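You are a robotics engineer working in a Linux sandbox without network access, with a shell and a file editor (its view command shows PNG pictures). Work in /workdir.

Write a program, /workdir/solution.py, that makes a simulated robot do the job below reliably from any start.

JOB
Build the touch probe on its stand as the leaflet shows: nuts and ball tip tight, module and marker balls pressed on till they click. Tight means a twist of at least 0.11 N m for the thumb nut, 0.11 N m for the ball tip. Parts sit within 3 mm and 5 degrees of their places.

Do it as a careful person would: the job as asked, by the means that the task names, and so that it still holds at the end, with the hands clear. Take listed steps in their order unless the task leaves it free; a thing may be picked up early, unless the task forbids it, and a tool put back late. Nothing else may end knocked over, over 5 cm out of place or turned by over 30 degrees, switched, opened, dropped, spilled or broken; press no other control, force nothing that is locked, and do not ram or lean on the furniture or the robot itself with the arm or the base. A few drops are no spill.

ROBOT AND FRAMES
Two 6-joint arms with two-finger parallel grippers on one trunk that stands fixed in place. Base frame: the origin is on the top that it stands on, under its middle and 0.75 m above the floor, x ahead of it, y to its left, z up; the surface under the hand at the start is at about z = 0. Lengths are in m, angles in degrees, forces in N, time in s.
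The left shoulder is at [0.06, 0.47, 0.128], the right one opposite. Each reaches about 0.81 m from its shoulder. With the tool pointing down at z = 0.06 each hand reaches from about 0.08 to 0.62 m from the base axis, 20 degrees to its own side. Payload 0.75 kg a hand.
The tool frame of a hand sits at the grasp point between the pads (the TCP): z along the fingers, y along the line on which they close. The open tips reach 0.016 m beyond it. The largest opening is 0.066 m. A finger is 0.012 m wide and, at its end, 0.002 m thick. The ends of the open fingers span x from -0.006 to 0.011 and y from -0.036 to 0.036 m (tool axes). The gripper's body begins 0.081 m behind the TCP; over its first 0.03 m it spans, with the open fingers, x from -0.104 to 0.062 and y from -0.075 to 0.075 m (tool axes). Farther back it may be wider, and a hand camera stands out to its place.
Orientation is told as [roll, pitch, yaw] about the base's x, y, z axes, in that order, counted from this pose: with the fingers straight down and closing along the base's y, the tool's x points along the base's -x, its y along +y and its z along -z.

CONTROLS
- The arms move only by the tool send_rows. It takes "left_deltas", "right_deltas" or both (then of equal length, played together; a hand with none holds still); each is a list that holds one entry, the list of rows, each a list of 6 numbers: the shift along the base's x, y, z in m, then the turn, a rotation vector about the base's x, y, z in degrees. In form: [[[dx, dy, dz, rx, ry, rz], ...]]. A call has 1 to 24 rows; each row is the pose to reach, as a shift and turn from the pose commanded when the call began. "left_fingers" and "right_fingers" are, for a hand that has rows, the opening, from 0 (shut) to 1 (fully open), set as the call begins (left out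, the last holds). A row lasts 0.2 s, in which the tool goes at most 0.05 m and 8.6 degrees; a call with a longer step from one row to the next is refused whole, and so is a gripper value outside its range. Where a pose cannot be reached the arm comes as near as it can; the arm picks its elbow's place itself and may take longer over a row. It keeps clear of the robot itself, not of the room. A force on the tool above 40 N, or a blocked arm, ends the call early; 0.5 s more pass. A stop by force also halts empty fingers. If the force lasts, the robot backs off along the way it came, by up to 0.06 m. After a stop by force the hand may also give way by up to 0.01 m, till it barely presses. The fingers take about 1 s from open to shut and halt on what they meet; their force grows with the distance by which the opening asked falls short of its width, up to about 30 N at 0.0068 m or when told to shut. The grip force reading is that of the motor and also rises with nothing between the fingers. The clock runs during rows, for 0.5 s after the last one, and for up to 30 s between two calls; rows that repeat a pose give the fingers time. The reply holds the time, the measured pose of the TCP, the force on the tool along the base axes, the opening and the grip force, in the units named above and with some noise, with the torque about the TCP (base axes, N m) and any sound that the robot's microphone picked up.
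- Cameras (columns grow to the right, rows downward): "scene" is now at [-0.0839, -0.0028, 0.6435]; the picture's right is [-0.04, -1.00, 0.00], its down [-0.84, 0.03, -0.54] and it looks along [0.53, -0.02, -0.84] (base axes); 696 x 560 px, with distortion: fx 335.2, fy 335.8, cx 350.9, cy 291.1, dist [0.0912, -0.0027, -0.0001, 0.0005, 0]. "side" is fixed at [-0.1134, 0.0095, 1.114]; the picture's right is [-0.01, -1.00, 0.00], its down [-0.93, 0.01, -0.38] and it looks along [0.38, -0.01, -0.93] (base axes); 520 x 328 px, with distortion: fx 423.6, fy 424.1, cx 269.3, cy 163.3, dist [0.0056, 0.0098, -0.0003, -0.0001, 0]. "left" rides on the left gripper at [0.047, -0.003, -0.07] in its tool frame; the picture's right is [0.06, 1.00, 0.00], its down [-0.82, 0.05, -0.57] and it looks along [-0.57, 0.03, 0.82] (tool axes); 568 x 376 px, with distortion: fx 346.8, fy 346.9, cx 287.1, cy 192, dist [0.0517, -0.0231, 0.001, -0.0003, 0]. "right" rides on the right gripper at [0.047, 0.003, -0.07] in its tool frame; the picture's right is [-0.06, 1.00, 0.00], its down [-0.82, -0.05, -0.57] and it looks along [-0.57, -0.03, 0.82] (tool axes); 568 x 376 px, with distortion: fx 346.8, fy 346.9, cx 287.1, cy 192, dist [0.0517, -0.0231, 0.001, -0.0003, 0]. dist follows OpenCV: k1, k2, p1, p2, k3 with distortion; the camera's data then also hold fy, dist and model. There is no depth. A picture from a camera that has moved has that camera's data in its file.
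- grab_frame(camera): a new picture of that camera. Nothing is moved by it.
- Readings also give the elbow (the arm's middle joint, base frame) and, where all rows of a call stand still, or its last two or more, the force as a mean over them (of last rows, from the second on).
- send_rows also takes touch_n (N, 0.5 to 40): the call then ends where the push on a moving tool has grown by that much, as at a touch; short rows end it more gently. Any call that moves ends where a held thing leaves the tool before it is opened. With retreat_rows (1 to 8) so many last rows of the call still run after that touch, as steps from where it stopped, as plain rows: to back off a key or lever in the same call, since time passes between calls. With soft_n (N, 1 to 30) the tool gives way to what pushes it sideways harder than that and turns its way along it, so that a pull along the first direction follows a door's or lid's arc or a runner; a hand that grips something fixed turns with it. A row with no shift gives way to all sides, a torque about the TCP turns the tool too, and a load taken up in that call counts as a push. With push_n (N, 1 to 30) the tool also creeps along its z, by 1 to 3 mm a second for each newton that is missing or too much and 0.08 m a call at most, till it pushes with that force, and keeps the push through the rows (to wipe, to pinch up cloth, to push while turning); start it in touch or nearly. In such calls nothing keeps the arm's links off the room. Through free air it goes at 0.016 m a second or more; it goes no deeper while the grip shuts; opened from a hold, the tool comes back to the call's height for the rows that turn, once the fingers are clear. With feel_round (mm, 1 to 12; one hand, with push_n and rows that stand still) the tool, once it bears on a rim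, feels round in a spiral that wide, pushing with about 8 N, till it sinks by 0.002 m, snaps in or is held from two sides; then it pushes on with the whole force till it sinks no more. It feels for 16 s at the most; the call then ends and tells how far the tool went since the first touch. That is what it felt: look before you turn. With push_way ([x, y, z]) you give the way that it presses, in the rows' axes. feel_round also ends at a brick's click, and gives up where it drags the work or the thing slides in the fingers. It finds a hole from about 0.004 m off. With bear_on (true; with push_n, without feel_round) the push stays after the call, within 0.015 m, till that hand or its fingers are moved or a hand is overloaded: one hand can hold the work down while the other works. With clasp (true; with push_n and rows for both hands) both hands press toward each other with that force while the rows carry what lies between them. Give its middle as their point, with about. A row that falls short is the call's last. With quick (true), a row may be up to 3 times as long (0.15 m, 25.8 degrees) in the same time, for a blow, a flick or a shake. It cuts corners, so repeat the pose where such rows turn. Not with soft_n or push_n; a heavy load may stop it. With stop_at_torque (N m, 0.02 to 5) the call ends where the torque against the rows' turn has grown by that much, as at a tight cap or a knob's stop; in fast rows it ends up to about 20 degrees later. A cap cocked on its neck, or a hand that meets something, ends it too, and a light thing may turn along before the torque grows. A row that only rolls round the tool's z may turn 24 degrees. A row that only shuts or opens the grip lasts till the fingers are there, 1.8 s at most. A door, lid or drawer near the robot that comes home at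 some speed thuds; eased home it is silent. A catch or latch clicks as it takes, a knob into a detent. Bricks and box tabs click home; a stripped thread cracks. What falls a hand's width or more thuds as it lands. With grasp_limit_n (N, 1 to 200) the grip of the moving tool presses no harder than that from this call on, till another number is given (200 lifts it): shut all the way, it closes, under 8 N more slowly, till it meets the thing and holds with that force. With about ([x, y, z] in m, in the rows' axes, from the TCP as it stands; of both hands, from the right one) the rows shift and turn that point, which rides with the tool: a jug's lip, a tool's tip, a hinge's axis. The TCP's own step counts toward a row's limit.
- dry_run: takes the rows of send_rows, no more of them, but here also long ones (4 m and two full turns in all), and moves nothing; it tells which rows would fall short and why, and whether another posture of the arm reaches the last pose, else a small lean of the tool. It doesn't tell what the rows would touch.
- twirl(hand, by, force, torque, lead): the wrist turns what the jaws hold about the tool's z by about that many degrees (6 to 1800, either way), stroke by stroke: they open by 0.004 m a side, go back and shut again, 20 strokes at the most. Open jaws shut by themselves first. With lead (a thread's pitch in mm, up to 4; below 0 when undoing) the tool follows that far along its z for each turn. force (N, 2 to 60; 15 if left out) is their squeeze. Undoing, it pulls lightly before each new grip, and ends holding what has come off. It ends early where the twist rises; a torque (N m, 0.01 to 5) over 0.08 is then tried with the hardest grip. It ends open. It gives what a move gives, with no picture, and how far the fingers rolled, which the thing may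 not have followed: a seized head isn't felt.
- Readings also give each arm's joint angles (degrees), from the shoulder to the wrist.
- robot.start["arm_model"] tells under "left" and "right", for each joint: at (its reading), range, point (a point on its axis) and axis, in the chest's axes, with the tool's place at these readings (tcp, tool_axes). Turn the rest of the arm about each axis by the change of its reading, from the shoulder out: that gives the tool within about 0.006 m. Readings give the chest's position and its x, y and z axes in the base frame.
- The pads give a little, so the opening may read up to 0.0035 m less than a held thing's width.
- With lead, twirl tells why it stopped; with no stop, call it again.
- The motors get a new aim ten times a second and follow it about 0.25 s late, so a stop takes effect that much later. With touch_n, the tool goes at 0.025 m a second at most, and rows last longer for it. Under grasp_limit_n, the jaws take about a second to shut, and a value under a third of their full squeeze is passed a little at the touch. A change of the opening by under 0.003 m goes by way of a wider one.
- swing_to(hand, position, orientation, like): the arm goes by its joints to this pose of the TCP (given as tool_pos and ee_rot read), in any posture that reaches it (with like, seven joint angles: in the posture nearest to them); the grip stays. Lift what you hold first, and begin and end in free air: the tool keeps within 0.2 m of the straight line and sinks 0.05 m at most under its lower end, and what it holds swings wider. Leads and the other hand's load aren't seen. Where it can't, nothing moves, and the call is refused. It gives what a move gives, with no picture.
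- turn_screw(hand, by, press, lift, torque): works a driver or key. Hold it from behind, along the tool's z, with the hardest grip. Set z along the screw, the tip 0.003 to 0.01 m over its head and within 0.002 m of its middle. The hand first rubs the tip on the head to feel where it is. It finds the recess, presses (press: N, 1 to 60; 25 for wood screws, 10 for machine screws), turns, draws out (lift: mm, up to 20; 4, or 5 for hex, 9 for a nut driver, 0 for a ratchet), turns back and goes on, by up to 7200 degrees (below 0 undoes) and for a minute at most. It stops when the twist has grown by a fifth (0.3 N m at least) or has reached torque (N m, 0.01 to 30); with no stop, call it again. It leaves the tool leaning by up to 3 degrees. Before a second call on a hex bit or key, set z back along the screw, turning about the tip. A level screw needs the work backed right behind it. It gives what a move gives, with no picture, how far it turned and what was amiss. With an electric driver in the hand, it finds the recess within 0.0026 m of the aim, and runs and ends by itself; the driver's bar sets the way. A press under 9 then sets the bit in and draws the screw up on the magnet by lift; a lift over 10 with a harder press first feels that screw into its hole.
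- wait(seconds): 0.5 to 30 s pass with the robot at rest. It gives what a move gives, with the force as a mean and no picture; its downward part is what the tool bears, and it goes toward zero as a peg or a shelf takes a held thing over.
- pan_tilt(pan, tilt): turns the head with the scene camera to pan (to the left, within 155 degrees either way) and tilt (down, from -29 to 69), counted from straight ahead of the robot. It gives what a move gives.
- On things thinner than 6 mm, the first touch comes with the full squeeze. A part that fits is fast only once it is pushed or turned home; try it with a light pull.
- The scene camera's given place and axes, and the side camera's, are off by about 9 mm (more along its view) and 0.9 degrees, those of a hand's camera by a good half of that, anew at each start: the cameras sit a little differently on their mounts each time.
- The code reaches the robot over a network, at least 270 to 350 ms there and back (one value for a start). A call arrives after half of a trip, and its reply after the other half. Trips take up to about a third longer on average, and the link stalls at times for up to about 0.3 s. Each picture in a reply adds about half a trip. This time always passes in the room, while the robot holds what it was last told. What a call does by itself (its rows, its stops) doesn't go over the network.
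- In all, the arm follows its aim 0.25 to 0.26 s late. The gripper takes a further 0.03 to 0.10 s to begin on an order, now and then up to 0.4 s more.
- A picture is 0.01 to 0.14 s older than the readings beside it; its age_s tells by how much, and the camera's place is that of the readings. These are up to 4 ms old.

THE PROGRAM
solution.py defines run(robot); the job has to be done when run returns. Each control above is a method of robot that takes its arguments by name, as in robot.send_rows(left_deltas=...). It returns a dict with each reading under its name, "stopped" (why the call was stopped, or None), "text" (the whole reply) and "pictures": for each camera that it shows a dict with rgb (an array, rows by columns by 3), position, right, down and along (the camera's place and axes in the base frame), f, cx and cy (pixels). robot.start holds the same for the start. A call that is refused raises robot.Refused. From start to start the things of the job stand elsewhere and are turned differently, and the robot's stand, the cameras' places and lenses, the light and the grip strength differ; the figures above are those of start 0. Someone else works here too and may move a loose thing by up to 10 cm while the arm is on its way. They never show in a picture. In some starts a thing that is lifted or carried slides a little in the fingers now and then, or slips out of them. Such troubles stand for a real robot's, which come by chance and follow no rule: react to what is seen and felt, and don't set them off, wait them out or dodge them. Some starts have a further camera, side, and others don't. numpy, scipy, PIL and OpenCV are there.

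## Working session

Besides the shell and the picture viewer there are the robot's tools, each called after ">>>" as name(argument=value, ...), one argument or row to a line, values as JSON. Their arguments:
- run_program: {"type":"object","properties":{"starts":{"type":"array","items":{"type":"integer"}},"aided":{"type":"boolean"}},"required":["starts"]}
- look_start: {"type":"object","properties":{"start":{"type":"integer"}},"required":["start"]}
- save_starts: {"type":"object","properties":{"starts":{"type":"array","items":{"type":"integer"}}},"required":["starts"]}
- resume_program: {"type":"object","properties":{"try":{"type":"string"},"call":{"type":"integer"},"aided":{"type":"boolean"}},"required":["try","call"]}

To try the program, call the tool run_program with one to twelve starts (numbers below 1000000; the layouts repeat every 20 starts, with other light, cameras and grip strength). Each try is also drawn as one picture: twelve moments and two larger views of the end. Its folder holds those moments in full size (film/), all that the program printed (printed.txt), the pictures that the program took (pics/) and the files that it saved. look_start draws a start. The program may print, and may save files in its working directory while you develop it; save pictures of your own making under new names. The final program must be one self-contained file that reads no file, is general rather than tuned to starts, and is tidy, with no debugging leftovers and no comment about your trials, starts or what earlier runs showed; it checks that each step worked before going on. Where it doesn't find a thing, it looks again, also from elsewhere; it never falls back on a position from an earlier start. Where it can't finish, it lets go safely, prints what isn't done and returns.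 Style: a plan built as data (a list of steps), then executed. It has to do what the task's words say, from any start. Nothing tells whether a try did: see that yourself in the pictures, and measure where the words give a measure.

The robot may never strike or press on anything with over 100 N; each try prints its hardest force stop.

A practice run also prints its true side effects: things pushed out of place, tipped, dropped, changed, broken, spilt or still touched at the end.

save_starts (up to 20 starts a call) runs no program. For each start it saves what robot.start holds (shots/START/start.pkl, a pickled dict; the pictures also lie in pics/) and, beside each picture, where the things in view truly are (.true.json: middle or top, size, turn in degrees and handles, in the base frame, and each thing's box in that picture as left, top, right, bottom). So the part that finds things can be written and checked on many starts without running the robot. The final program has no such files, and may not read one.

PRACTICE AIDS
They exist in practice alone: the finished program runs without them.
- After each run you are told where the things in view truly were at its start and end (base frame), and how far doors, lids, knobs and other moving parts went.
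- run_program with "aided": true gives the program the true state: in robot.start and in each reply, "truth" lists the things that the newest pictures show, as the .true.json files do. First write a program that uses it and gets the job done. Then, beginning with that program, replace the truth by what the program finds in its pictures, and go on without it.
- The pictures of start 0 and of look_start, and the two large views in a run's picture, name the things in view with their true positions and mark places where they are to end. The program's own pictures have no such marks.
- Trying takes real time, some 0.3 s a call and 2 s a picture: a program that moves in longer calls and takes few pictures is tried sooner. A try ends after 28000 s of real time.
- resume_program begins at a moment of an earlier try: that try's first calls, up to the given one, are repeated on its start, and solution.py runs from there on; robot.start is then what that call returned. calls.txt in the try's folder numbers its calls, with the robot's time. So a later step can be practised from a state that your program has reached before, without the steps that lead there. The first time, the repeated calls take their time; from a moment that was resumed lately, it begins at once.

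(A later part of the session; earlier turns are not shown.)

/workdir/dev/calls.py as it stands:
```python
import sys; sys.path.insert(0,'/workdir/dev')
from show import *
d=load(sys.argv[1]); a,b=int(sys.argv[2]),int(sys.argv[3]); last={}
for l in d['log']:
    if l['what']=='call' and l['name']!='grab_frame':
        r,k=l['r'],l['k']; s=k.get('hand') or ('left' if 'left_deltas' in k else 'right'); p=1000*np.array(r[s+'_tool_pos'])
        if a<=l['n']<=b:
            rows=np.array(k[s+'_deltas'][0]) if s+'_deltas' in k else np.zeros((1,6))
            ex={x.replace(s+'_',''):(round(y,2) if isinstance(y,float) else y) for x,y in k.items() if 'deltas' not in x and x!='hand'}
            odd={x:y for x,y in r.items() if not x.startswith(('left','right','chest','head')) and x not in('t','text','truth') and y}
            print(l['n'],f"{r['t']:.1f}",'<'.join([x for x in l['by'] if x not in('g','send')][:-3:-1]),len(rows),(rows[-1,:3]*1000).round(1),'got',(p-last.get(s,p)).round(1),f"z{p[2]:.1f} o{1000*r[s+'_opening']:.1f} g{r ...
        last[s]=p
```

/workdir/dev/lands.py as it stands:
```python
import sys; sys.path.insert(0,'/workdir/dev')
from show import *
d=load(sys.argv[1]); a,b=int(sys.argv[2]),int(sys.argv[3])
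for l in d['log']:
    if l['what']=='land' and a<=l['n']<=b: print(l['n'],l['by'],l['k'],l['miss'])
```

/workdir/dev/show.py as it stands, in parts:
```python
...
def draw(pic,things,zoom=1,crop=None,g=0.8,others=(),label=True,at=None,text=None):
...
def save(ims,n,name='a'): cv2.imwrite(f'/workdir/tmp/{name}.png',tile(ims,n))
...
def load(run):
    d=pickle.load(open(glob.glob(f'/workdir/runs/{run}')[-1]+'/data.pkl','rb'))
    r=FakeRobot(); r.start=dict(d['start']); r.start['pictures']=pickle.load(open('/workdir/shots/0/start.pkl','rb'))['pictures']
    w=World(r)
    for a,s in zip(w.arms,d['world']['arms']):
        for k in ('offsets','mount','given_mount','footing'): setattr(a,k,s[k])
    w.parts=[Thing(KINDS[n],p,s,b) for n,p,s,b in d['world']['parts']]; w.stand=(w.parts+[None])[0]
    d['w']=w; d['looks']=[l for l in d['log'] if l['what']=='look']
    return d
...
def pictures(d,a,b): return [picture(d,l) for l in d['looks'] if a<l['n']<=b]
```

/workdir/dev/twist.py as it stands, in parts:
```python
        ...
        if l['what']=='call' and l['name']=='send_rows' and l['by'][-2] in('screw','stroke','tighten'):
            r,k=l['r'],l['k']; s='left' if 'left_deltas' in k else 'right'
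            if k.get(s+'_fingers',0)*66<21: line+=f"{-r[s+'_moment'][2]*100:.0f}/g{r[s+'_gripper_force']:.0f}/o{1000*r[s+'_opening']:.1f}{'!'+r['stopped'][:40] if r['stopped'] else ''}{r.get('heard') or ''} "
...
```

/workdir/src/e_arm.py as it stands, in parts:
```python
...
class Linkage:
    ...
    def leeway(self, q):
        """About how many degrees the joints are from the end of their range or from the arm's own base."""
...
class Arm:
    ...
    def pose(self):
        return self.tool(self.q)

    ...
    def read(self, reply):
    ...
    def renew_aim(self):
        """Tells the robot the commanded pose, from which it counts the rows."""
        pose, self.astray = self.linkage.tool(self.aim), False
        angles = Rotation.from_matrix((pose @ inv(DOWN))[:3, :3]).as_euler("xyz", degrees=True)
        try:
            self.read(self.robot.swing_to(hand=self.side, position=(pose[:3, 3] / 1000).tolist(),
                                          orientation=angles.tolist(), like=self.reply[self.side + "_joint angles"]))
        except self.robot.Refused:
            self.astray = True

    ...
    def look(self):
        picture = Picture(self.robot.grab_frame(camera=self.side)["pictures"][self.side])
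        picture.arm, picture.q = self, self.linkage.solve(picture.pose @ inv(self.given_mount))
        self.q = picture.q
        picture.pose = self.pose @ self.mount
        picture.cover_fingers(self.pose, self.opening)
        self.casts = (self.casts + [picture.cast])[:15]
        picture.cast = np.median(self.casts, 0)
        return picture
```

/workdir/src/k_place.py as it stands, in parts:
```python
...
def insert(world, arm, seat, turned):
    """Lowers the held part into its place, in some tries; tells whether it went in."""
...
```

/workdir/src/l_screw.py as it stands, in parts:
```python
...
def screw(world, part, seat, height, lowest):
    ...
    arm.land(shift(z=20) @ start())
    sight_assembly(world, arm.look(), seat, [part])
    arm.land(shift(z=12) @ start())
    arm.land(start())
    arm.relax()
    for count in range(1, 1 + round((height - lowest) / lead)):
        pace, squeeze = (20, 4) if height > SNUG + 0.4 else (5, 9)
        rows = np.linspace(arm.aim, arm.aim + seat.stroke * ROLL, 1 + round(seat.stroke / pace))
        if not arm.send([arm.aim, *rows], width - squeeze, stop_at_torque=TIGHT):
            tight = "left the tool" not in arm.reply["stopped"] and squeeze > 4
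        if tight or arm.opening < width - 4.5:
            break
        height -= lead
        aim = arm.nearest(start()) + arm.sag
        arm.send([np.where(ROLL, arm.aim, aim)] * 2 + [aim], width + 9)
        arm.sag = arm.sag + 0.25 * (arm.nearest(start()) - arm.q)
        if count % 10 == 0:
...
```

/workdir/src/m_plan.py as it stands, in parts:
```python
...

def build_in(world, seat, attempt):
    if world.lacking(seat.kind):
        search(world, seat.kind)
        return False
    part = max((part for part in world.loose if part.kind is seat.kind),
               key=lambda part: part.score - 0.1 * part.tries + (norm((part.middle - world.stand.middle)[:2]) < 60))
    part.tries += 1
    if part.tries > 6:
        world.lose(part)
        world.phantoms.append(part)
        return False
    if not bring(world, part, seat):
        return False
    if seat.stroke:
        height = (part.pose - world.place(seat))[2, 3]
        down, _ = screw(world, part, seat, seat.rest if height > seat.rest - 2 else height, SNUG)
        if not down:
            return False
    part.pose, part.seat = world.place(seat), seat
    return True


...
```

```bash
cd /workdir && cat > dev/tight.py <<'E'
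"""full-grip strokes: python dev/tight.py RUNPREFIX"""
import pickle,glob,sys,re,numpy as np
for run in sorted(glob.glob('/workdir/runs/'+sys.argv[1]+'*')):
    d=pickle.load(open(run+'/data.pkl','rb')); last={}; out=[]
    for l in d['log']:
        if l['what']=='note' and l['text'].startswith('====') and ('nut' in l['text'] or 'tip' in l['text']): out.append('\n  '+l['text'][10:].replace('build_in','').replace('thumb ','').replace('ball ',''))
        if l['what']=='note' and l['text'].startswith('seated') and out and 'tr' in l['text']: out.append('['+l['text'].split()[1]+' yaw'+l['text'].rstrip(')').split()[-1]+']') if ':' in out[-1] else 0
        if l['what']=='call' and l['name']!='grab_frame':
            r,k=l['r'],l['k']; s=k.get('hand') or ('left' if 'left_deltas' in k else 'right'); roll=r[s+'_joint angles'][-1]
            if 'stop_at_torque' in k and (len(k[s+'_deltas'][0])>9 or r['stopped']):
                st=r['stopped']; out.append(f"{l['n']}:{roll-last[s]:.0f}d M{r[s+'_moment'][2]}"+(f" STOP{re.findall('row (.*?) ',st)[:1]}{'' if 'torque grew' in st else st[20:70]}" if st else ''))
                if st and '-v' in sys.argv: print(st, r['text'][:600])
            last[s]=roll
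    print(run[-11:],re.sub(r'(\n  [^\n:]*)+(\n  [^\n]*:)',r'\2',' '.join(out)))
E
python dev/tight.py 027; python dev/tight.py 027_start80 -v | head -8 | cut -c1-900
```

```text
027_start80 
  20  tip 262:99d M0.01 [-0.2 yaw-36.0] 
  21 tighten tip 274:99d M0.16 276:22d M-0.07 STOP['8'] [-0.2 yaw-137.0]
027_start81 
  20  tip 441:99d M0.01 [0.4 yaw-1.0] 
  21 tighten tip 453:99d M0.12 455:22d M-0.16 STOP['9'] [-0.0 yaw-104.0]
027_start85 
  20  tip 604:-99d M0.09 [0.4 yaw-139.0] 
  21 tighten tip 616:-99d M0.14 618:-3d M-0.1 STOP['5'] [0.3 yaw118.0]
027_start88 
  20  tip 267:-99d M-0.01 [0.1 yaw-102.0] 
  21 tighten tip 279:-99d M0.12 281:-16d M0.04 STOP['6'] [0.1 yaw156.0]
027_start92 
  20  tip 300:99d M0.04 [0.1 yaw-128.0] 
  21 tighten tip 312:99d M0.08 314:14d M-0.06 STOP['6'] [-0.3 yaw126.0]
027_start99 
  20  tip 283:-99d M0.05 [0.3 yaw-110.0] 
  21 tighten tip 296:98d M-0.05 STOP['22'] [0.0 yaw152.0]
stopped in row 8 (right hand): the torque grew by the amount asked; the commanded pose is now the measured one t: 603.2
left_tool_pos: [0.2456, 0.4751, 0.267]
left_ee_rot: [2.3, -2.5, -0.5]
left_ft_force: [0.4, 0.1, 0.9]
left_moment: [0.0, -0.04, 0.02]
left_opening: 0.0663
left_gripper_force: 0.1
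left_joint angles: [0.9, -33.9, 0.0, 113.1, -2.3, 98.3, 0.0]
```

```bash
cd /workdir
cat dev/show.py dev/v_miss.py dev/v_zoom.py; grep -n "judge\|plan_grasp\|pick_up\|set_down\|!" runs/027_start85/notes.txt | awk -F: '{print $2 $3}' | awk '$1>195' | sed 's/array//' | cut -c1-150 | head -75
```

```text
import sys,pickle,json,time,glob,os; sys.path.insert(0,'/workdir/src'); sys.path.insert(0,'/workdir/dev')
os.environ['OMP_NUM_THREADS']=os.environ['OPENBLAS_NUM_THREADS']='1'
exec("from "+sorted(glob.glob("/workdir/src/*.py"))[-1].split("/")[-1][:-3]+" import *")
from util import gam,tile
np.set_printoptions(precision=2,suppress=True,linewidth=220)
def draw(pic,things,zoom=1,crop=None,g=0.8,others=(),label=True,at=None,text=None):
    im=cv2.resize(gam(pic.rgb[:,:,::-1],g),None,fx=zoom,fy=zoom,interpolation=cv2.INTER_CUBIC)
    for t in things:
        tr=pic.trace(t,others)
        for u,w in zip(tr.pixels,tr.weights): cv2.circle(im,tuple(int(v) for v in np.round(((u+0.5)*zoom-0.5)*16)),9 if zoom>1 else 2,(255,0,255) if w>.45 else (255,255,0),-1,cv2.LINE_AA,4)
        if label and not crop and len(tr.pixels): cv2.putText(im,f'{t.kind.name.split()[-1]} {t.score:.2f}',tuple(int(v) for v in tr.pixels.max(0)*zoom),0,0.38,(0,0,255),1,cv2.LINE_AA)
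    if crop:
        c=pic.pixels(things[0].middle if at is None else at)*zoom
        im=cv2.getRectSubPix(im,(crop,crop),(float(np.clip(round(c[0]),0,im.shape[1]-1))+.5,float(np.clip(round(c[1]),0,im.shape[0]-1))+.5))
    if text: cv2.putText(im,text,(3,12),0,0.42,(0,255,255),1,cv2.LINE_AA)
    return im
def save(ims,n,name='a'): cv2.imwrite(f'/workdir/tmp/{name}.png',tile(ims,n))
KINDS={k.name:k for k in list(globals().values()) if isinstance(k,Kind)}
class FakeRobot: pass
def load(run):
    d=pickle.load(open(glob.glob(f'/workdir/runs/{run}')[-1]+'/data.pkl','rb'))
    r=FakeRobot(); r.start=dict(d['start']); r.start['pictures']=pickle.load(open('/workdir/shots/0/start.pkl','rb'))['pictures']
    w=World(r)
    for a,s in zip(w.arms,d['world']['arms']):
        for k in ('offsets','mount','given_mount','footing'): setattr(a,k,s[k])
    w.parts=[Thing(KINDS[n],p,s,b) for n,p,s,b in d['world']['parts']]; w.stand=(w.parts+[None])[0]
    d['w']=w; d['looks']=[l for l in d['log'] if l['what']=='look']
    return d
def picture(d,l,recal=True):
    a=[a for a in d['w'].arms if a.side==l['side']][0]
    p=Picture(dict(rgb=cv2.imdecode(l['png'],1),f=l['focal'][0],fy=l['focal'][1],cx=l['centre'][0],cy=l['centre'][1],dist=l['lens']),a.tool(l['q'])@a.mount if recal else l['pose'])
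    p.tool=a.tool(l['q']) if recal else l['tool']
    p.cover_fingers(p.tool,l['opening']); p.arm=a; p.q=l['q']; p.n=l['n']; p.opening=l['opening']
    if not a.casts:
        a.casts=[None]; a.casts=[picture(d,m).cast for m in d['looks'] if m['side']==l['side'] and m['n']<140][:15]
    if a.casts and a.casts[0] is not None: p.cast=np.median(a.casts,0)
    return p
def survey_pictures(d):
    n={l['n'] for l in d['log'] if l['what']=='call' and 'survey' in l['by']}
    return [picture(d,l) for l in d['looks'] if l['n'] in n or l['by']=='main'][:34]
def world_at(d,n):
    """the world as it was at the last step that began at or before call n"""
    w=d['w']; K=dict(KINDS,**{k.name:k for k in PEGS}); s=[l for l in d['log'] if l['what']=='step' and l['n']<=n][-1]['world']
    w.parts=[Thing(K[k],p,sc,None if b is None else PLAN[min(b,len(PLAN)-1)][1]) for k,p,sc,b in s['parts']]; w.stand=w.parts[0]
    w.boards=[Thing(K[k],p) for k,p in s['boards']]; w.fixtures=w.fixtures[:3]+[Thing(K[k],p) for k,p in s['extra']]
    return w
def pictures(d,a,b): return [picture(d,l) for l in d['looks'] if a<l['n']<=b]
"""python dev/v_miss.py RUN:kind:x,y[:tilt] ... : the survey's views of a true place, with the best match there"""
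import sys; sys.path.insert(0,'/workdir/dev')
from show import *
ims=[]
for arg in sys.argv[1:]:
    run,kn,xy,*tl=arg.split(':'); d=load(run); w=d['w']; kind=[k for k in KIT if k.name.endswith(kn)][0]
    w.boards=[Thing(BOARD,p) for n,p in d['world']['boards']]; w.parts=w.parts[:1]
    P=survey_pictures(d); pt=np.r_[[float(v) for v in xy.split(',')],0]
    V=best_views(w,P,pt,.8*kind.shape.radius,4)
    t=matches(kind,resting_poses(w,kind,pt,[int(tl[0]) if tl else 0]),V,14,(-8,-4,0,4,8),[w.stand],play=.8)[0]
    odd=table_map(P,[oddness(p) for p in P],13,2)[0]; pk=peaks(odd,.15,200); i=norm(pk-t.middle*[1,1,0]).argmin()
    print(arg,t.middle,round(t.score,2),'peak',i,pk[i],len(pk),'views',sum(p.shows(t.middle[None])[0] for p in P))
    for p in (V*4)[:4]: ims.append(draw(p,[t],3 if not kind.bulky else 1,crop=190,text=f'{run[-2:]} {p.scores(t,np.zeros((1,3)),play=.8)[0]:.2f} d{norm(p.eye-pt):.0f}'))
save(ims,8)
import sys; sys.path.insert(0,'/workdir/dev')
from show import *
# usage: run:n,n,n ...   zoomed in-hand fits
ims=[]
for arg in sys.argv[1:]:
    run,ns=arg.split(':'); d=load(run)
    for e in d['log']:
        if e['what']=='load' and (ns=='all' or ns in e['kind'] or str(e['n']) in ns.split(',')):
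            l=[l for l in d['looks'] if l['n']==e['n']][-1]; p=picture(d,l,False)
            ims.append(draw(p,[Thing(KINDS[e['kind']],p.tool@e['after'])],2,crop=280,text=f'{run[-2:]} {l["n"]} {tilt(e["after"]):.0f}',g=0.6))
save(ims,min(len(ims),4))
196 plan_grasp tip cost 11.8 right open 36 lean 20
202 judge tip [ 187.71 -429.94   20.22] tilt 14 score 0.46 views 2 true (([ 420., -107.,   10.]), 96, -180.0)
202 judge cell [ 190.45 -429.86    7.11] tilt 1 score 0.50 views 2 true (([ 188., -427.,    7.]), 0, -71.0)
202 judge ball [ 189.43 -426.49    8.35] tilt 28 score 0.43 views 2 true (([ 213., -374.,   20.]), 0, -94.0)
202 plan_grasp tip cost inf
202 plan_grasp tip cost 16.7 right open 36 lean 30
202 plan_grasp tip cost inf
205 pick_up False opening 43.9 
205 plan_grasp tip cost inf
210 judge tip [ 189.87 -432.28   19.48] tilt 13 score 0.42 views 2 true (([ 420., -107.,   10.]), 96, -180.0)
210 judge cell [ 190.89 -429.47    7.3 ] tilt 2 score 0.49 views 2 true (([ 188., -427.,    7.]), 0, -71.0)
210 judge ball [ 189.41 -430.39    8.93] tilt 17 score 0.48 views 2 true (([ 213., -374.,   20.]), 0, -94.0)
210 plan_grasp tip cost 23.4 right open 29 lean 20
210 plan_grasp tip cost 17.2 right open 36 lean 30
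210 plan_grasp tip cost inf
213 pick_up False opening 44.2 
213 plan_grasp tip cost 23.4 right open 29 lean 20
218 judge tip [ 191.62 -433.25   21.35] tilt 17 score 0.39 views 2 true (([ 420., -107.,   10.]), 96, -180.0)
218 judge cell [ 190.67 -432.47    8.58] tilt 154 score 0.58 views 2 true (([ 188., -427.,    7.]), 0, -71.0)
218 judge ball [ 189.11 -429.52    9.49] tilt 24 score 0.47 views 2 true (([ 213., -374.,   20.]), 0, -94.0)
227 plan_grasp tip cost inf
232 judge tip [ 181.3  -219.88    6.24] tilt 96 score 0.25 views 2 true (([ 420., -107.,   10.]), 96, -180.0)
309 plan_grasp tip cost 6.6 left open 36 lean 0
313 judge tip [177.42 -43.82  17.77] tilt 0 score 0.40 views 2 true (([ 420., -107.,   10.]), 96, -180.0)
313 judge cell [176.82 -42.05   6.41] tilt 0 score 0.49 views 2 true (([175., -41.,   7.]), 0, -60.0)
313 judge ball [176.96 -41.63   8.72] tilt 0 score 0.31 views 2 true (([ 213., -374.,   20.]), 0, -94.0)
323 plan_grasp tip cost inf
327 judge tip [ 422.73 -108.97   10.04] tilt 96 score 0.50 views 2 true (([ 420., -107.,   10.]), 96, -180.0)
327 judge cell [ 412.18 -107.98    9.13] tilt 0 score 0.25 views 2 true (([396., -92.,   7.]), 0, -158.0)
327 judge ball [421.66 -93.17  17.87] tilt 0 score 0.23 views 2 true (([ 213., -374.,   20.]), 0, -94.0)
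327 plan_grasp tip cost inf
327 plan_grasp tip cost 20.5 right open 36 lean 60
327 plan_grasp tip cost 10.2 right open 61.2 lean 90
334 pick_up True opening 20.5 grip-plan [-0.54  0.   -0.31  0.07 -0.01  0.41]
340 set_down [132.5  60.4   2.3  12.  -44.7]
340 plan_grasp tip cost 3.6 left open 36 lean 0
345 judge tip [135.43  68.87  23.38] tilt 0 score 0.46 views 2 true (([134.,  70.,  24.]), 0, -93.0)
345 judge cell [135.98  65.1    3.94] tilt 13 score 0.55 views 2 true (([175., -41.,   7.]), 0, -60.0)
345 judge ball [129.75  71.42   8.03] tilt 11 score 0.35 views 2 true (([ 213., -374.,   20.]), 0, -94.0)
353 plan_grasp tip cost inf
358 judge tip [ 183.94 -155.63    7.28] tilt 94 score 0.24 views 2 true (([134.,  70.,  24.]), 0, -93.0)
435 plan_grasp tip cost 7.8 right open 36 lean 20
441 judge tip [ 188.22 -430.55   19.56] tilt 13 score 0.44 views 2 true (([134.,  70.,  24.]), 0, -93.0)
441 judge cell [ 191.13 -429.15    8.01] tilt 1 score 0.47 views 2 true (([ 188., -427.,    7.]), 0, -71.0)
441 judge ball [ 190.18 -425.51    9.59] tilt 37 score 0.41 views 2 true (([ 213., -374.,   20.]), 0, -94.0)
441 plan_grasp tip cost inf
441 plan_grasp tip cost 19.5 right open 36 lean 30
441 plan_grasp tip cost inf
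444 pick_up False opening 43.9 
444 plan_grasp tip cost inf
449 judge tip [ 192.97 -434.42   21.47] tilt 25 score 0.42 views 2 true (([134.,  70.,  24.]), 0, -93.0)
449 judge cell [ 191.04 -431.34    8.13] tilt 1 score 0.49 views 2 true (([ 188., -427.,    7.]), 0, -71.0)
449 judge ball [ 189.68 -428.07    9.39] tilt 12 score 0.40 views 2 true (([ 213., -374.,   20.]), 0, -94.0)
449 plan_grasp tip cost 15.0 right open 29 lean 20
460 pick_up False opening 29.0 
460 plan_grasp tip cost 25.5 right open 29 lean 20
462 ! !Mishap  ['hand) the arm was blocked (arm near the robo']
462 plan_grasp tip cost 25.5 right open 29 lean 20
467 judge tip [ 187.75 -425.03   18.02] tilt 14 score 0.38 views 2 true (([134.,  70.,  24.]), 0, -93.0)
467 judge cell [ 191.57 -430.43    8.3 ] tilt 15 score 0.61 views 2 true (([ 188., -427.,    7.]), 0, -71.0)
467 judge ball [ 188.66 -429.93   10.66] tilt 12 score 0.55 views 2 true (([ 213., -374.,   20.]), 0, -94.0)
546 plan_grasp tip cost 4.0 left open 36 lean 0
550 judge tip [135.52  69.46  24.94] tilt 0 score 0.52 views 2 true (([134.,  70.,  24.]), 0, -93.0)
550 judge cell [135.07  67.29   3.44] tilt 176 score 0.40 views 2 true (([175., -41.,   7.]), 0, -60.0)
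550 judge ball [130.96  68.32   5.93] tilt 0 score 0.32 views 2 true (([ 213., -374.,   20.]), 0, -94.0)
550 plan_grasp tip cost 3.9 left open 36 lean 0
557 pick_up True opening 20.4 grip-plan [-1.14  0.   -0.34  0.11 -0.04 -0.15]
623 plan_grasp ball cost 8.4 right open 30 lean 20
628 judge ball [ 216.48 -375.92   17.11] tilt 0 score 0.59 views 2 true (([ 213., -374.,   20.]), 0, -94.0)
628 plan_grasp ball cost 8.6 right open 30 lean 20
638 pick_up False opening 30.2 
638 plan_grasp ball cost 5.5 left open 30 lean 10
643 judge ball [393.1  -21.26  11.17] tilt 0 score 0.55 views 2 true (([ 213., -374.,   20.]), 0, -95.0)
643 judge tip [397.31 -16.05  18.92] tilt 0 score 0.27 views 2 true (([280.,  50., 141.]), 0, 118.0)
643 judge cell [397.34 -15.57  -0.75] tilt 173 score 0.31 views 2 true (([396., -92.,   7.]), 0, -158.0)
```

```bash
cd /workdir && cat src/d_vision.py; cat > dev/v_at.py <<'E'
"""python dev/v_at.py RUN:a:b:x,y,z ... : crops of the pictures taken in calls a..b round a point"""
import sys; sys.path.insert(0,'/workdir/dev')
from show import *
ims=[]; D={}
for arg in sys.argv[1:]:
    run,a,b,xyz=arg.split(':'); d=D.setdefault(run,None) or load(run); D[run]=d
    for p in pictures(d,int(a),int(b)): ims.append(draw(p,[],1.5,crop=220,at=np.array([float(v) for v in xyz.split(',')]),text=f'{run[-2:]} {p.n}'))
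save(ims,6)
E
python dev/v_at.py 027_start85:196:205:190,-430,12 027_start85:309:313:177,-42,12 027_start85:323:327:422,-108,10 027_start85:340:345:135,69,20 027_start85:623:638:216,-376,17
```

```text
from c_parts import *

# ---------------------------------------------------------------- pictures

FINGER_COVER = np.array([[8.1, 0, 16.3], [8.3, 1.7, 14.3], [17.6, 22.5, -32], [23.3, 20, -43.7],
                         [23.3, 60, -43.7], [-25, 90, -46], [-24, 6, -46], [-1.7, -0.2, 14.6]])
SCORE = attrgetter("score")
Trace = namedtuple("Trace", "points pixels normals weights patches areas colours")


def doubts(place, lean, spin=None):
    """The covariance of a pose in base axes, from its likely errors of place, lean and spin."""
    return np.diag(np.r_[np.ones(3) * place, lean, lean, lean if spin is None else spin] ** 2)


class Picture:
    """A camera's picture, with the means to match shapes against it."""

    def __init__(self, shot, pose=None):
        self.rgb = np.asarray(shot["rgb"], np.uint8)
        self.focal = np.array([shot["f"], shot.get("fy", shot["f"])])
        self.centre = np.array([shot["cx"], shot["cy"]])
        self.lens = np.array(shot.get("dist", np.zeros(5)), float)
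        self.pose = frame(1000 * np.array(shot["position"]), shot["along"], shot["right"]) if pose is None else pose
        self.clear = np.ones(self.rgb.shape[:2], np.uint8)

    @property
    def eye(self):
        return self.pose[:3, 3]

    def cover_fingers(self, tool, opening):
        for side in (-1, 1):
            outline = self.pixels(moved(tool, (FINGER_COVER + opening / 2 * Y) * [1, side, 1]))
            cv2.fillPoly(self.clear, [np.round(outline).astype(np.int32)], 0)
        self.clear = cv2.erode(self.clear, np.ones((5, 5), np.uint8))

    def pixels(self, points):
        local = (points - self.eye) @ self.pose[:3, :3]
        flat = local[..., :2] / np.maximum(local[..., 2:], 1)
        square = np.minimum(np.sum(flat ** 2, -1, keepdims=True), 2.5)
        return flat * (1 + square * (self.lens[0] + square * self.lens[1])) * self.focal + self.centre

    def ground(self, pixels, height):
        """Where the rays through the pixels reach a height."""
        matrix = np.array([[self.focal[0], 0, self.centre[0]], [0, self.focal[1], self.centre[1]], [0, 0, 1]])
        flat = cv2.undistortPoints(np.asarray(pixels, float).reshape(-1, 1, 2), matrix, self.lens)[:, 0]
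        rays = np.c_[flat, np.ones(len(flat))] @ self.pose[:3, :3].T
        return self.eye + rays * (height - self.eye[2]) / np.minimum(rays[:, 2:], -0.01)

    def scale(self, point):
        """Pixels to the millimetre at a point."""
        return self.focal[0] / max((point - self.eye) @ self.pose[:3, 2], 1)

    def shows(self, points, others=()):
        """Which of the points lie in the picture, hidden neither by the fingers nor by other things."""
        column, row = np.round(self.pixels(points)).astype(int).T
        shown = (column > 2) & (column < self.clear.shape[1] - 3) & (row > 2) & (row < self.clear.shape[0] - 3)
        shown[shown] = self.clear[row[shown], column[shown]] > 0
        for other in others:
            near = shown & (norm(np.cross(unit(points - self.eye), other.middle - self.eye)) < other.kind.shape.size)
            if near.any():
                shown[near] = ~other.hides(self.eye, points[near], 0.3)
        return shown

    @cached_property
    def cast(self):
        """The camera's colour cast, taken from the white table cloth."""
        colours = self.rgb[self.clear > 0][::7] + 1.0
        low, high = np.percentile(colours[:, 2], [75, 93])
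        cloth = np.median(colours[(colours[:, 2] >= low) & (colours[:, 2] <= high)], 0)
        return cloth / cloth.mean()

    @cached_property
    def smooth(self):
        """The picture, rid of some noise and scaled so that the table cloth is grey and about 200 bright."""
        image = cv2.GaussianBlur((self.rgb / self.cast).astype(np.float32), (0, 0), 0.6)
        return image * np.float32(200 / (np.percentile(image[self.clear > 0][::7].max(1), 85) + 1))

    def grain(self, blur):
        """The direction of the edges, as cosine and sine of twice its angle; zero where there are none."""
        blurred = cv2.GaussianBlur(self.smooth, (0, 0), blur)
        across, down = cv2.Sobel(blurred, -1, 1, 0) / 8, cv2.Sobel(blurred, -1, 0, 1) / 8
        a, b, c = (across ** 2).mean(2), (down ** 2).mean(2), (across * down).mean(2)
        return np.array([a - b, 2 * c]) / (a + b + (blurred.mean(2) + 30) / np.float32(18 * blur))

    @cached_property
    def layers(self):
        """The coarse grain, followed by how much each pixel looks like each colour."""
        return np.concatenate([(100 * self.grain(1.3)).astype(np.int8), colour_layers(self.smooth / 200)]) * (self.clear > 0)

    def trace(self, thing, others=()):
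        """The edges of a thing that should show (points, pixels, normals, weights), and its patches."""
        edges, weights, patches, areas, colours = thing.kind.shape.aspect(moved(inv(thing.pose), self.eye))
        points, patches = moved(thing.pose, edges[:, :3]), moved(thing.pose, patches)
        edge_shown, patch_shown = np.split(
            self.shows(np.r_[points, patches], [other for other in others if other is not thing]), [len(points)])
        points, ahead = points[edge_shown], 0.1 * edges[edge_shown, 3:] @ thing.pose[:3, :3].T
        pixels = self.pixels(points)
        runs = self.pixels(points + ahead) - pixels
        foreshortened = np.minimum(norm(runs) / (0.08 * self.scale(thing.middle)), 1)
        return Trace(points, pixels, unit(runs)[:, ::-1] * [-1, 1], weights[edge_shown] * foreshortened,
                     self.pixels(patches[patch_shown]), areas[patch_shown], colours[patch_shown])

    def tally(self, layers, pixels, weights, reach):
        """The weighted sum of the layers' values at the pixels, for every shift within reach."""
        spots = np.round(pixels[:, ::-1]).astype(int)
        low, high, shape = spots.min(0) - reach, spots.max(0) + reach + 1, np.array(self.clear.shape)
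        inside = tuple(slice(a, b) for a, b in zip(np.maximum(low, 0), high))
        padding = np.maximum([-low, high - shape], 0).T.ravel()
        total = 0
        for layer in set(layers):
            kernel = np.zeros(high - low - 2 * reach, np.float32)
            np.add.at(kernel, tuple((spots[layers == layer] - low - reach).T), weights[layers == layer])
            window = cv2.copyMakeBorder(self.layers[layer][inside].astype(np.float32), *padding, cv2.BORDER_CONSTANT)
            total = total + cv2.matchTemplate(window, kernel, cv2.TM_CCORR) / 100
        return total

    def scores(self, thing, offsets, others=(), play=0.0):
        """How well a thing's edges and colours match at each of some offsets, give or take the play."""
        trace = self.trace(thing, others)
        if len(trace.pixels) < 12 or not len(trace.patches):
            return np.zeros(len(offsets))
        a, b = trace.normals.T
        share = trace.weights / (trace.weights.sum() + 6)
        totals = np.sqrt(np.bincount(trace.colours, trace.areas))
        shifts = np.round(self.pixels(thing.middle + offsets) - self.pixels(thing.middle)).astype(int).clip(-700, 700)
        reach = np.abs(shifts).max() + 2
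        edges = self.tally(np.repeat([0, 1], len(share)), np.r_[trace.pixels, trace.pixels],
                           np.r_[share * (a * a - b * b), share * 2 * a * b], reach)
        tint = self.tally(trace.colours + 2, trace.patches, trace.areas / totals[trace.colours] / totals.sum(), reach)
        scores = (0.1 + 0.9 * edges) * (0.6 + 0.4 * tint)
        scores = cv2.dilate(scores, np.ones((1 + 2 * round(play * self.scale(thing.middle)),) * 2, np.uint8))
        return scores[shifts[:, 1] + reach, shifts[:, 0] + reach]

    def edge_offsets(self, pixels, normals, reach):
        """How far along each normal the likeliest edge lies, and how clear it is."""
        steps = np.arange(-int(2 * reach) - 2, int(2 * reach) + 3) / 2
        profile = 0
        for aside in (-1.2, 0, 1.2):
            spots = (pixels + aside * normals[:, ::-1] * [-1, 1])[:, None] + normals[:, None] * steps[:, None]
            profile = profile + cv2.remap(self.smooth, spots.astype(np.float32), None, cv2.INTER_CUBIC,
                                          borderMode=cv2.BORDER_REPLICATE) / 3
        slope = norm(profile[:, 2:] - profile[:, :-2]) / np.sqrt((profile.mean((1, 2))[:, None] + 30) / 55)
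        before, here, after, steps = slope[:, :-2], slope[:, 1:-1], slope[:, 2:], steps[2:-2]
        merit = ((here >= before) & (here > after) & (here > 2)) * np.sqrt(here) * np.exp(-(steps / reach) ** 2)
        best = np.arange(len(pixels)), merit.argmax(1)
        between = (before - after)[best] / np.minimum((before - 2 * here + after)[best], -1e-6) / 4
        return steps[best[1]] + np.clip(between, -1, 1), (merit[best] > 0) * here[best] ** 2 / (here[best] ** 2 + 16)

    def fit(self, things, doubt, others=(), reach=4.0, pivot=None):
        """The motion that lays the things' edges on those of the picture, the doubt left, and the share that fits."""
        pivot = things[0].middle if pivot is None else pivot
        others = [other for other in others if other not in things]
        step, prior = np.zeros(6), np.linalg.inv(doubt)
        for span in np.geomspace(reach, 1.5, 7):
            shifted = [Thing(thing.kind, about(pivot, step) @ thing.pose) for thing in things]
            traces = [self.trace(thing, shifted + others) for thing in shifted]
            points, pixels, normals, weights = (np.concatenate([trace[i] for trace in traces]) for i in range(4))
            if len(points) < 12:
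                return np.eye(4), doubt, 0.0
            offsets, clarity = self.edge_offsets(pixels, normals, span)
            trust = weights * clarity / (1 + (3 * offsets / span) ** 2) ** 2 / (0.5 * span) ** 2
            rates = np.array([np.sum((self.pixels(moved(about(pivot + step[:3], way), points)) - pixels) * normals, 1)
                              for way in 0.01 * np.eye(6)]) / 0.01
            known = prior + (rates * trust) @ rates.T
            step = step + np.linalg.solve(known, rates @ (trust * offsets) - prior @ step)
        fitting = weights * np.sqrt(clarity) * np.exp(-(offsets / 1.1) ** 2)
        return about(pivot, step), np.linalg.inv(known), fitting.sum() / (weights.sum() + 3)


def colour_layers(image):
    """How much each pixel looks like each colour, from -100 to 100."""
    def rising(value, low, high):
        return np.clip(200 * (value - low) / (high - low) - 100, -100, 100).astype(np.int8)

    logs, bright = np.log(image + 0.08), image.max(2)
    red, blue = logs[..., 0] - logs[..., 1], logs[..., 2] - logs[..., 1]
    grey = rising(np.hypot(red, blue), 0.3, 0.12)
    tests = {DARK: [rising(bright, 0.65, 0.35), grey],
             METAL: [75 + rising(bright, 1.0, 0.65) // 4, rising(bright, 0.08, 0.25), np.maximum(grey, -50)],
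             WHITE: [rising(bright, 0.4, 0.7), grey],
             TEAL: [rising(red, -0.05, -0.3), rising(blue, -0.25, -0.1), rising(blue, 0.3, 0.15)],
             GREEN: [rising(red, -0.05, -0.25), rising(blue, -0.08, -0.25)],
             RED: [rising(red, 0.35, 0.65), rising(red + blue, 0.1, 0.4)],
             BRASS: [rising(blue, -0.35, -0.6), rising(red, -0.1, 0.05)],
             BLUE: [rising(blue, -0.05, 0.2), rising(blue + red, -0.25, -0.05)],
             WOOD: [rising(red - blue, 0.12, 0.3), rising(bright, 0.2, 0.5)]}
    return np.array([np.min(tests[colour], 0) for colour in sorted(tests)])


def matches(kind, poses, pictures, reach, heights=(0,), others=(), play=0.0):
    """Shifts a kind of thing from each pose to where the pictures match it best; the best comes first."""
    scale = max(picture.scale(poses[0][:3, 3]) for picture in pictures)
    across = np.linspace(-reach, reach, 2 * min(int(reach * scale) + 1, 70) + 1)
    offsets = np.stack(np.meshgrid(across, across, heights), -1).reshape(-1, 3)
    straying = 0.01 * (norm(offsets) / (reach + 1)) ** 2
    found = []
    for pose in poses:
        scores = np.mean([picture.scores(Thing(kind, pose), offsets, others, play) for picture in pictures], 0)
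        found.append(Thing(kind, shift(*offsets[np.argmax(scores - straying)]) @ pose, scores.max()))
    return sorted(found, key=lambda thing: -thing.score)
```

View /workdir/tmp/a.png

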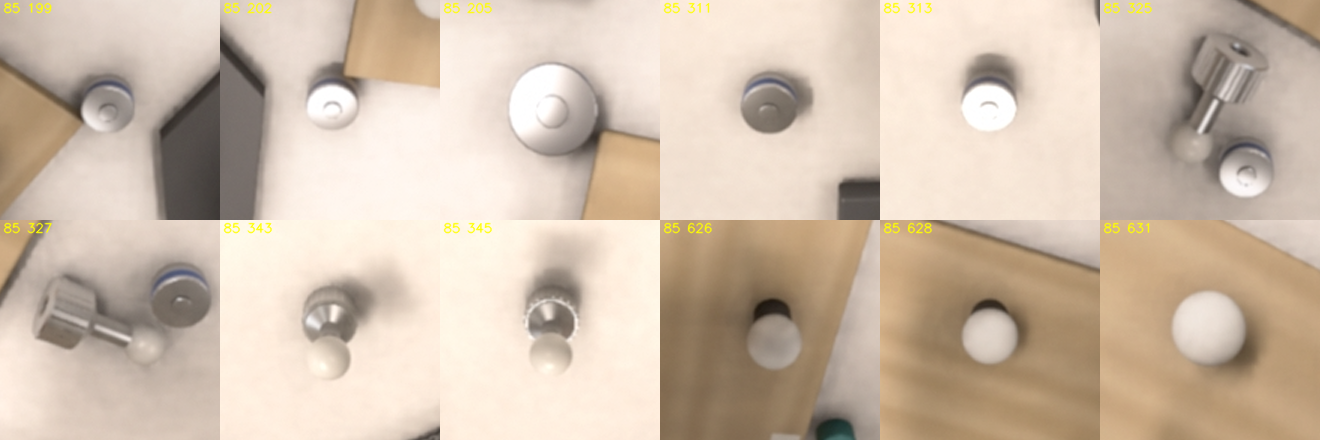

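```bash
cd /workdir && python dev/calls.py 027_start85 629 638 | cut -c1-200; python dev/lands.py 027_start85 629 661; python - <<'E'
import sys; sys.path.insert(0,'dev')
from show import *
d=load('027_start85')
for l in d['log']:
    if l['what']=='call' and l['n'] in (632,633,634,635,636): print(l['n'],l['r']['right_joint angles'], l['r']['text'][-200:] if 'reach' in l['r']['text'] else '')
E
python dev/v_at.py 027_start85:638:646:393,-21,11 027_start85:646:667:216,-376,17 027_start81:221:227:236,336,15 027_start81:243:248:230,230,8; grep "^2[2-9]\|^3[0-4]" runs/027_start81/notes.txt | grep "judge\|plan_g\|set_down\|seated" | cut -c1-150 | head -24
```

```text
629 1356.5 move<fly 4 [ 41.2  20.8 -12.7] got [ 40.9  21.7 -12.5] z76.7 o44.2 g0 F [-3.0, -2.3, -1.2] {'fingers': 0.67} {'stops so far': 3}
630 1359.3 land<land 10 [ -2.4  -2.4 -15.9] got [  0.2  -0.8 -12.2] z64.5 o44.2 g0 F [0.5, 0.3, 2.5]  {'stops so far': 3}
632 1362.7 land<land 10 [ -8.2 -10.2 -17.8] got [ -8.2  -9.9 -18.9] z45.6 o30.2 g0 F [1.0, 0.2, 2.2] {'fingers': 0.45} {'stops so far': 3}
633 1365.5 land<land 10 [  0.1   0.2 -14.1] got [  0.2  -0.6 -13.4] z32.2 o30.2 g0 F [0.5, 0.3, 2.3]  {'stops so far': 3}
634 1368.4 land<land 10 [1.  0.9 0.3] got [ 1.7  1.3 -0.6] z31.6 o30.2 g0 F [0.6, -0.1, 1.8]  {'stops so far': 3}
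635 1371.2 land<land 10 [0.1 0.1 0.1] got [-0.3 -0.1  0.2] z31.8 o30.2 g0 F [1.2, 0.3, 2.7]  {'stops so far': 3}
636 1374.0 land<land 10 [0.2 0.2 0.1] got [-0.7  0.6  0. ] z31.8 o30.2 g0 F [0.3, 0.9, 1.7]  {'stops so far': 3}
637 1375.2 set_fingers<let_go 2 [0. 0. 0.] got [-0.3 -0.1 -0.5] z31.3 o30.2 g0 F [0.3, -0.4, 1.3] {'fingers': 0.45} {'stops so far': 3}
638 1377.4 move<back_off 7 [13.9  4.5 47.1] got [10.8  1.7 41.1] z72.4 o30.2 g0 F [0.1, 0.5, -3.4]  {'stops so far': 3}
630 pick_up 1 [-2.63 -1.56 -3.  ]
632 pick_up 2 [ 1.89 -4.6   1.04]
633 <genexpr> 3 [ 2.11 -5.28  2.75]
634 <genexpr> 4 [ 3.86 -3.95  2.16]
635 <genexpr> 5 [ 3.53 -4.06  2.36]
636 <genexpr> 6 [ 2.85 -3.45  2.35]
645 pick_up 1 [ 0.77  1.12 -0.48]
653 pick_up 1 [ 5.56 -2.19  1.51]
655 pick_up 2 [ 2.47 -5.02  2.28]
656 <genexpr> 3 [ 1.51 -6.32  3.11]
657 <genexpr> 4 [ 2.95 -4.24  2.01]
658 <genexpr> 5 [ 4.09 -3.55  2.2 ]
659 <genexpr> 6 [ 3.25 -3.51  2.8 ]
632 [29.7, -4.9, 0.0, 136.6, -0.1, 69.1, -0.2] 
633 [29.6, -2.8, 0.0, 137.6, -0.1, 65.8, 0.2] 
634 [29.6, -2.5, 0.0, 137.4, -0.1, 65.6, 0.1] 
635 [29.6, -2.5, 0.0, 137.4, 0.0, 65.7, 0.1] 
636 [29.8, -2.7, 0.0, 137.5, 0.0, 65.6, 0.2] 
221 seated -0.2 0.73 [ 0.4 -0.1 -0.2  0.  -0.4 -0. ] true (array([331., -50.,  83.]), 180, 134.0)
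221 plan_grasp star cost 8.5 left open 26 lean 20
226 judge star [226.79 325.04  12.44] tilt 0 score 0.56 views 2 true (array([236., 336.,  15.]), 0, 161.0)
226 plan_grasp star cost 18.0 left open 26 lean 20
226 plan_grasp star cost 17.1 left open 26 lean 0
243 set_down [150.   73.    0.    0.   50.6]
243 plan_grasp star cost 6.3 right open 26 lean 0
248 judge star [151.02  70.41   6.48] tilt 179 score 0.70 views 2 true (array([164.,  84.,   7.]), 0, 140.0)
248 plan_grasp star cost inf
248 plan_grasp star cost inf
248 plan_grasp star cost inf
253 judge star [150.35  72.57   3.2 ] tilt 1 score 0.60 views 2 true (array([164.,  84.,   7.]), 0, 140.0)
253 plan_grasp star cost inf
253 plan_grasp star cost 21.5 left open 26 lean 0
270 set_down [150.   71.8   0.    0.   50.6]
270 plan_grasp star cost 7.5 right open 26 lean 0
275 judge star [150.98  68.82   6.32] tilt 179 score 0.70 views 2 true (array([165.,  82.,   7.]), 0, 141.0)
275 plan_grasp star cost inf
275 plan_grasp star cost inf
275 plan_grasp star cost inf
280 judge star [151.39  70.92   3.43] tilt 1 score 0.61 views 2 true (array([165.,  82.,   7.]), 0, 141.0)
280 plan_grasp star cost inf
280 plan_grasp star cost 20.9 left open 26 lean 0
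298 set_down [150.   72.1   0.    0.   50.6]
```

View /workdir/tmp/a.png

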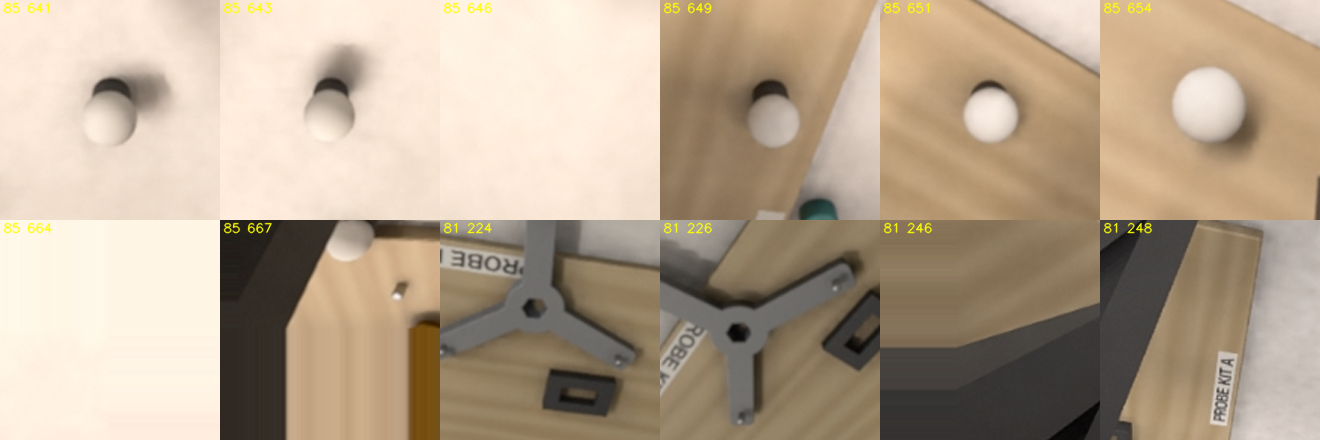

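```bash
cd /workdir && python - <<'E'
import sys; sys.path.insert(0,'dev')
from show import *
d=load('027_start85')
for l in d['log']:
    if l['what']=='step' and 600<l['n']<700: a=l['world']['arms'][1]; print(l['n'],'sag',a['sag'],'q',a['q'],'aim',a['aim'])
print(d['w'].arms[1].offsets)
a=d['w'].arms[1]
for l in d['log']:
    if l['what']=='call' and l['name']!='grab_frame' and 623<l['n']<=638:
        a.read(l['r']); print(l['n'],l['name'],a.q,round(a.linkage.leeway(a.q),1), [x for x in l['r']['text'].split('\n') if not x.startswith(('left','right','t:','chest','head'))])
E
```

```text
609 sag [ 2.36  2.5   2.5   2.5  -2.5  -2.  ] q [  -0.02 -106.4    99.81    2.31   96.94   -1.15] aim [   3.   -108.3   104.      1.87   97.66   -2.04]
623 sag [ 2.36  2.5   2.5   2.5  -2.5  -2.  ] q [  -0.02 -106.4    99.81    2.31   96.94   -1.15] aim [   3.   -108.3   104.      1.87   97.66   -2.04]
638 sag [ 2.5   2.5   0.91  1.23 -1.43 -0.46] q [ 28.61 -86.3  121.41   0.18  74.48   0.43] aim [ 32.32 -84.29 122.45   1.21  73.57  -0.07]
646 sag [ 2.5   2.5   0.91  1.23 -1.43 -0.46] q [   0.56 -106.3    98.6     0.91   97.9     0.19] aim [   3.14 -108.3   102.02    0.6    98.72   -0.51]
661 sag [ 2.5   2.5   1.06  1.28 -1.67 -0.44] q [ 28.21 -86.35 121.35   0.42  74.31  -0.11] aim [ 32.15 -84.31 122.66   1.33  73.19  -0.42]
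667 sag [ 2.5   2.5   1.06  1.28 -1.67 -0.44] q [   0.73 -106.14   98.29    0.81   98.14    0.95] aim [   3.14 -108.3   102.16    0.64   98.48   -0.29]
676 sag [ 2.5   2.5   1.06  1.28 -1.67 -0.44] q [ 66.66 -45.14  38.5   -2.32  99.56  68.44] aim [ 67.84 -45.63  39.32   0.8   98.71  66.81]
[-0.11 -0.17  0.59  0.56 -1.54  0.57]
624 send_rows [  -0.1  -106.74  100.03    2.3    97.27   -1.31] 23.7 ['stops so far: 3']
625 send_rows [  14.39 -104.62  131.98    5.09   66.75  -92.56] 9.0 ['stops so far: 3']
627 send_rows [  29.07 -103.91  131.71    2.52   73.51    5.83] 6.3 ['stops so far: 3']
629 send_rows [ 29.72 -85.39 119.93   1.56  76.79  -1.08] 21.1 ['stops so far: 3']
630 send_rows [ 29.7  -84.1  121.27   1.37  73.85  -1.13] 19.7 ['stops so far: 3']
632 send_rows [ 29.76 -83.73 125.41  -0.05  69.02  -0.11] 15.6 ['stops so far: 3']
633 send_rows [ 29.64 -81.7  126.51  -0.13  65.8    0.28] 14.5 ['stops so far: 3']
634 send_rows [ 29.65 -81.4  126.24  -0.05  65.56   0.17] 14.8 ['stops so far: 3']
635 send_rows [ 29.67 -81.41 126.23  -0.05  65.68   0.18] 14.8 ['stops so far: 3']
636 send_rows [ 29.86 -81.54 126.35   0.03  65.59   0.33] 14.7 ['stops so far: 3']
637 send_rows [ 29.87 -81.36 126.33   0.03  65.63   0.34] 14.7 ['stops so far: 3']
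638 send_rows [ 28.61 -86.3  121.41   0.18  74.48   0.43] 19.6 ['stops so far: 3']
```

```bash
cd /workdir && python - <<'E'
import sys; sys.path.insert(0,'dev')
from show import *
d=load('027_start85')
for l in d['log']:
    if l['what']=='step' and 430<l['n']<480: a=l['world']['arms'][1]; print(l['n'],'sag',a['sag'],'aim-q',a['aim']-a['q'])
a=d['w'].arms[1]
for l in d['log']:
    if l['what']=='call' and l['name']!='grab_frame' and 449<l['n']<=466:
        a.read(l['r']); print(l['n'],l['name'],l['by'][-3:-1],a.q.round(1),a.pose[:3,3].round(),l['r']['right_ft_force'],round(a.linkage.leeway(a.q),1), [x[:170] for x in l['r']['text'].split('\n') if not x.startswith(('left','right','t:','chest','head'))],l['r']['stopped'])
E
```

```text
435 sag [ 0.07  0.11 -0.34  0.03  0.1   2.5 ] aim-q [-0.53 -0.55 -0.11 -0.15  0.36 -0.9 ]
444 sag [ 0.13 -0.89 -0.12  0.01  0.06  0.16] aim-q [-0.04 -0.28  0.07 -0.08  0.07 -0.02]
460 sag [ 2.36  2.5   2.5   2.5  -2.5  -2.  ] aim-q [ 1.57  0.73  2.56  1.87 -1.99 -1.08]
462 sag [ 2.36  2.5   2.5   2.5  -2.5  -2.  ] aim-q [ 2.36  2.5   2.5   2.5  -2.5  -2.  ]
467 sag [ 2.36  2.5   2.5   2.5  -2.5  -2.  ] aim-q [ 2.43  2.41  2.57  2.52 -2.5  -2.08]
476 sag [ 2.36  2.5   2.5   2.5  -2.5  -2.  ] aim-q [ 1.64 -3.14  5.14  3.26 -5.31 -1.95]
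450 send_rows ['fly', 'move'] [  3.4 -98.9 132.7   8.8  72.8 -58.3] [ 206. -433.   72.] [0.1, -0.3, 2.1] 5.0 [] None
451 send_rows ['land', 'land'] [  3.2 -96.7 134.4   9.   68.9 -59.1] [ 206. -434.   57.] [0.0, -0.1, 2.3] 5.1 [] None
453 send_rows ['land', 'land'] [  3.6 -96.8 135.3   9.3  68.2 -59. ] [ 202. -432.   54.] [3.3, 0.5, 0.2] 3.8 [] None
454 swing_to ['land', 'send'] [  3.6 -97.  135.4   9.4  68.2 -59.2] [ 202. -432.   54.] [1.3, 0.6, -2.6] 3.8 [] None
455 send_rows ['land', 'land'] [  3.8 -96.9 137.    9.7  65.8 -59.2] [ 199. -431.   47.] [0.7, 0.2, 1.1] 3.0 [] None
456 send_rows ['land', 'land'] [  3.9 -96.8 137.2   9.8  65.6 -59.2] [ 199. -431.   46.] [0.8, -1.4, 2.2] 2.9 [] None
457 send_rows ['land', 'land'] [  3.9 -96.9 137.2   9.8  65.6 -59.2] [ 199. -431.   46.] [0.0, -0.5, 1.9] 2.8 [] None
458 send_rows ['land', 'land'] [  4.  -96.8 137.2   9.7  65.6 -59.1] [ 199. -431.   46.] [-0.6, 0.0, 2.2] 2.8 [] None
459 send_rows ['let_go', 'set_fingers'] [  4.  -96.8 137.3   9.7  65.5 -59.1] [ 198. -431.   46.] [-0.6, -0.5, 0.8] 2.7 [] None
460 send_rows ['back_off', 'move'] [   3.7 -100.8  131.7    9.3   75.4  -58.9] [ 205. -430.   83.] [0.9, -0.9, -3.3] 4.9 [] None
461 swing_to ['move', 'send'] [   5.2 -100.3  134.2   11.    73.5  -59.6] [ 195. -422.   72.] [-0.1, -1.2, 3.4] 2.4 [] None
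462 send_rows ['fly', 'move'] [  19.3 -104.6  134.8    6.8   71.2   26.1] [ 190. -402.   77.] [-1.0, 0.1, -0.2] 3.6 ['stops so far: 1', "stopped in row 12 (right hand): the arm was blocked (arm near the robot's body); the commanded pose is now the measured one"] stopped in row 12 (right hand): the arm was blocked (arm near the robot's body); the commanded pose is now the measured one
463 send_rows ['fly', 'move'] [  19.8 -104.5  134.8    6.4   71.2   30.8] [ 189. -402.   76.] [1.5, -0.3, -3.0] 3.6 ['stops so far: 1'] None
465 swing_to ['move', 'send'] [  19.8 -104.6  134.8    6.4   71.2   30.9] [ 189. -402.   77.] [1.8, -0.7, -1.2] 3.6 ['stops so far: 2', "stopped (right hand): the arm was blocked (hand on the robot's body); the commanded pose is now the measured one"] stopped (right hand): the arm was blocked (hand on the robot's body); the commanded pose is now the measured one
466 send_rows ['fly', 'move'] [  20.  -104.5  134.8    6.1   71.1   32.7] [ 190. -403.   76.] [1.9, -0.6, -3.1] 3.6 ['stops so far: 2'] None
```

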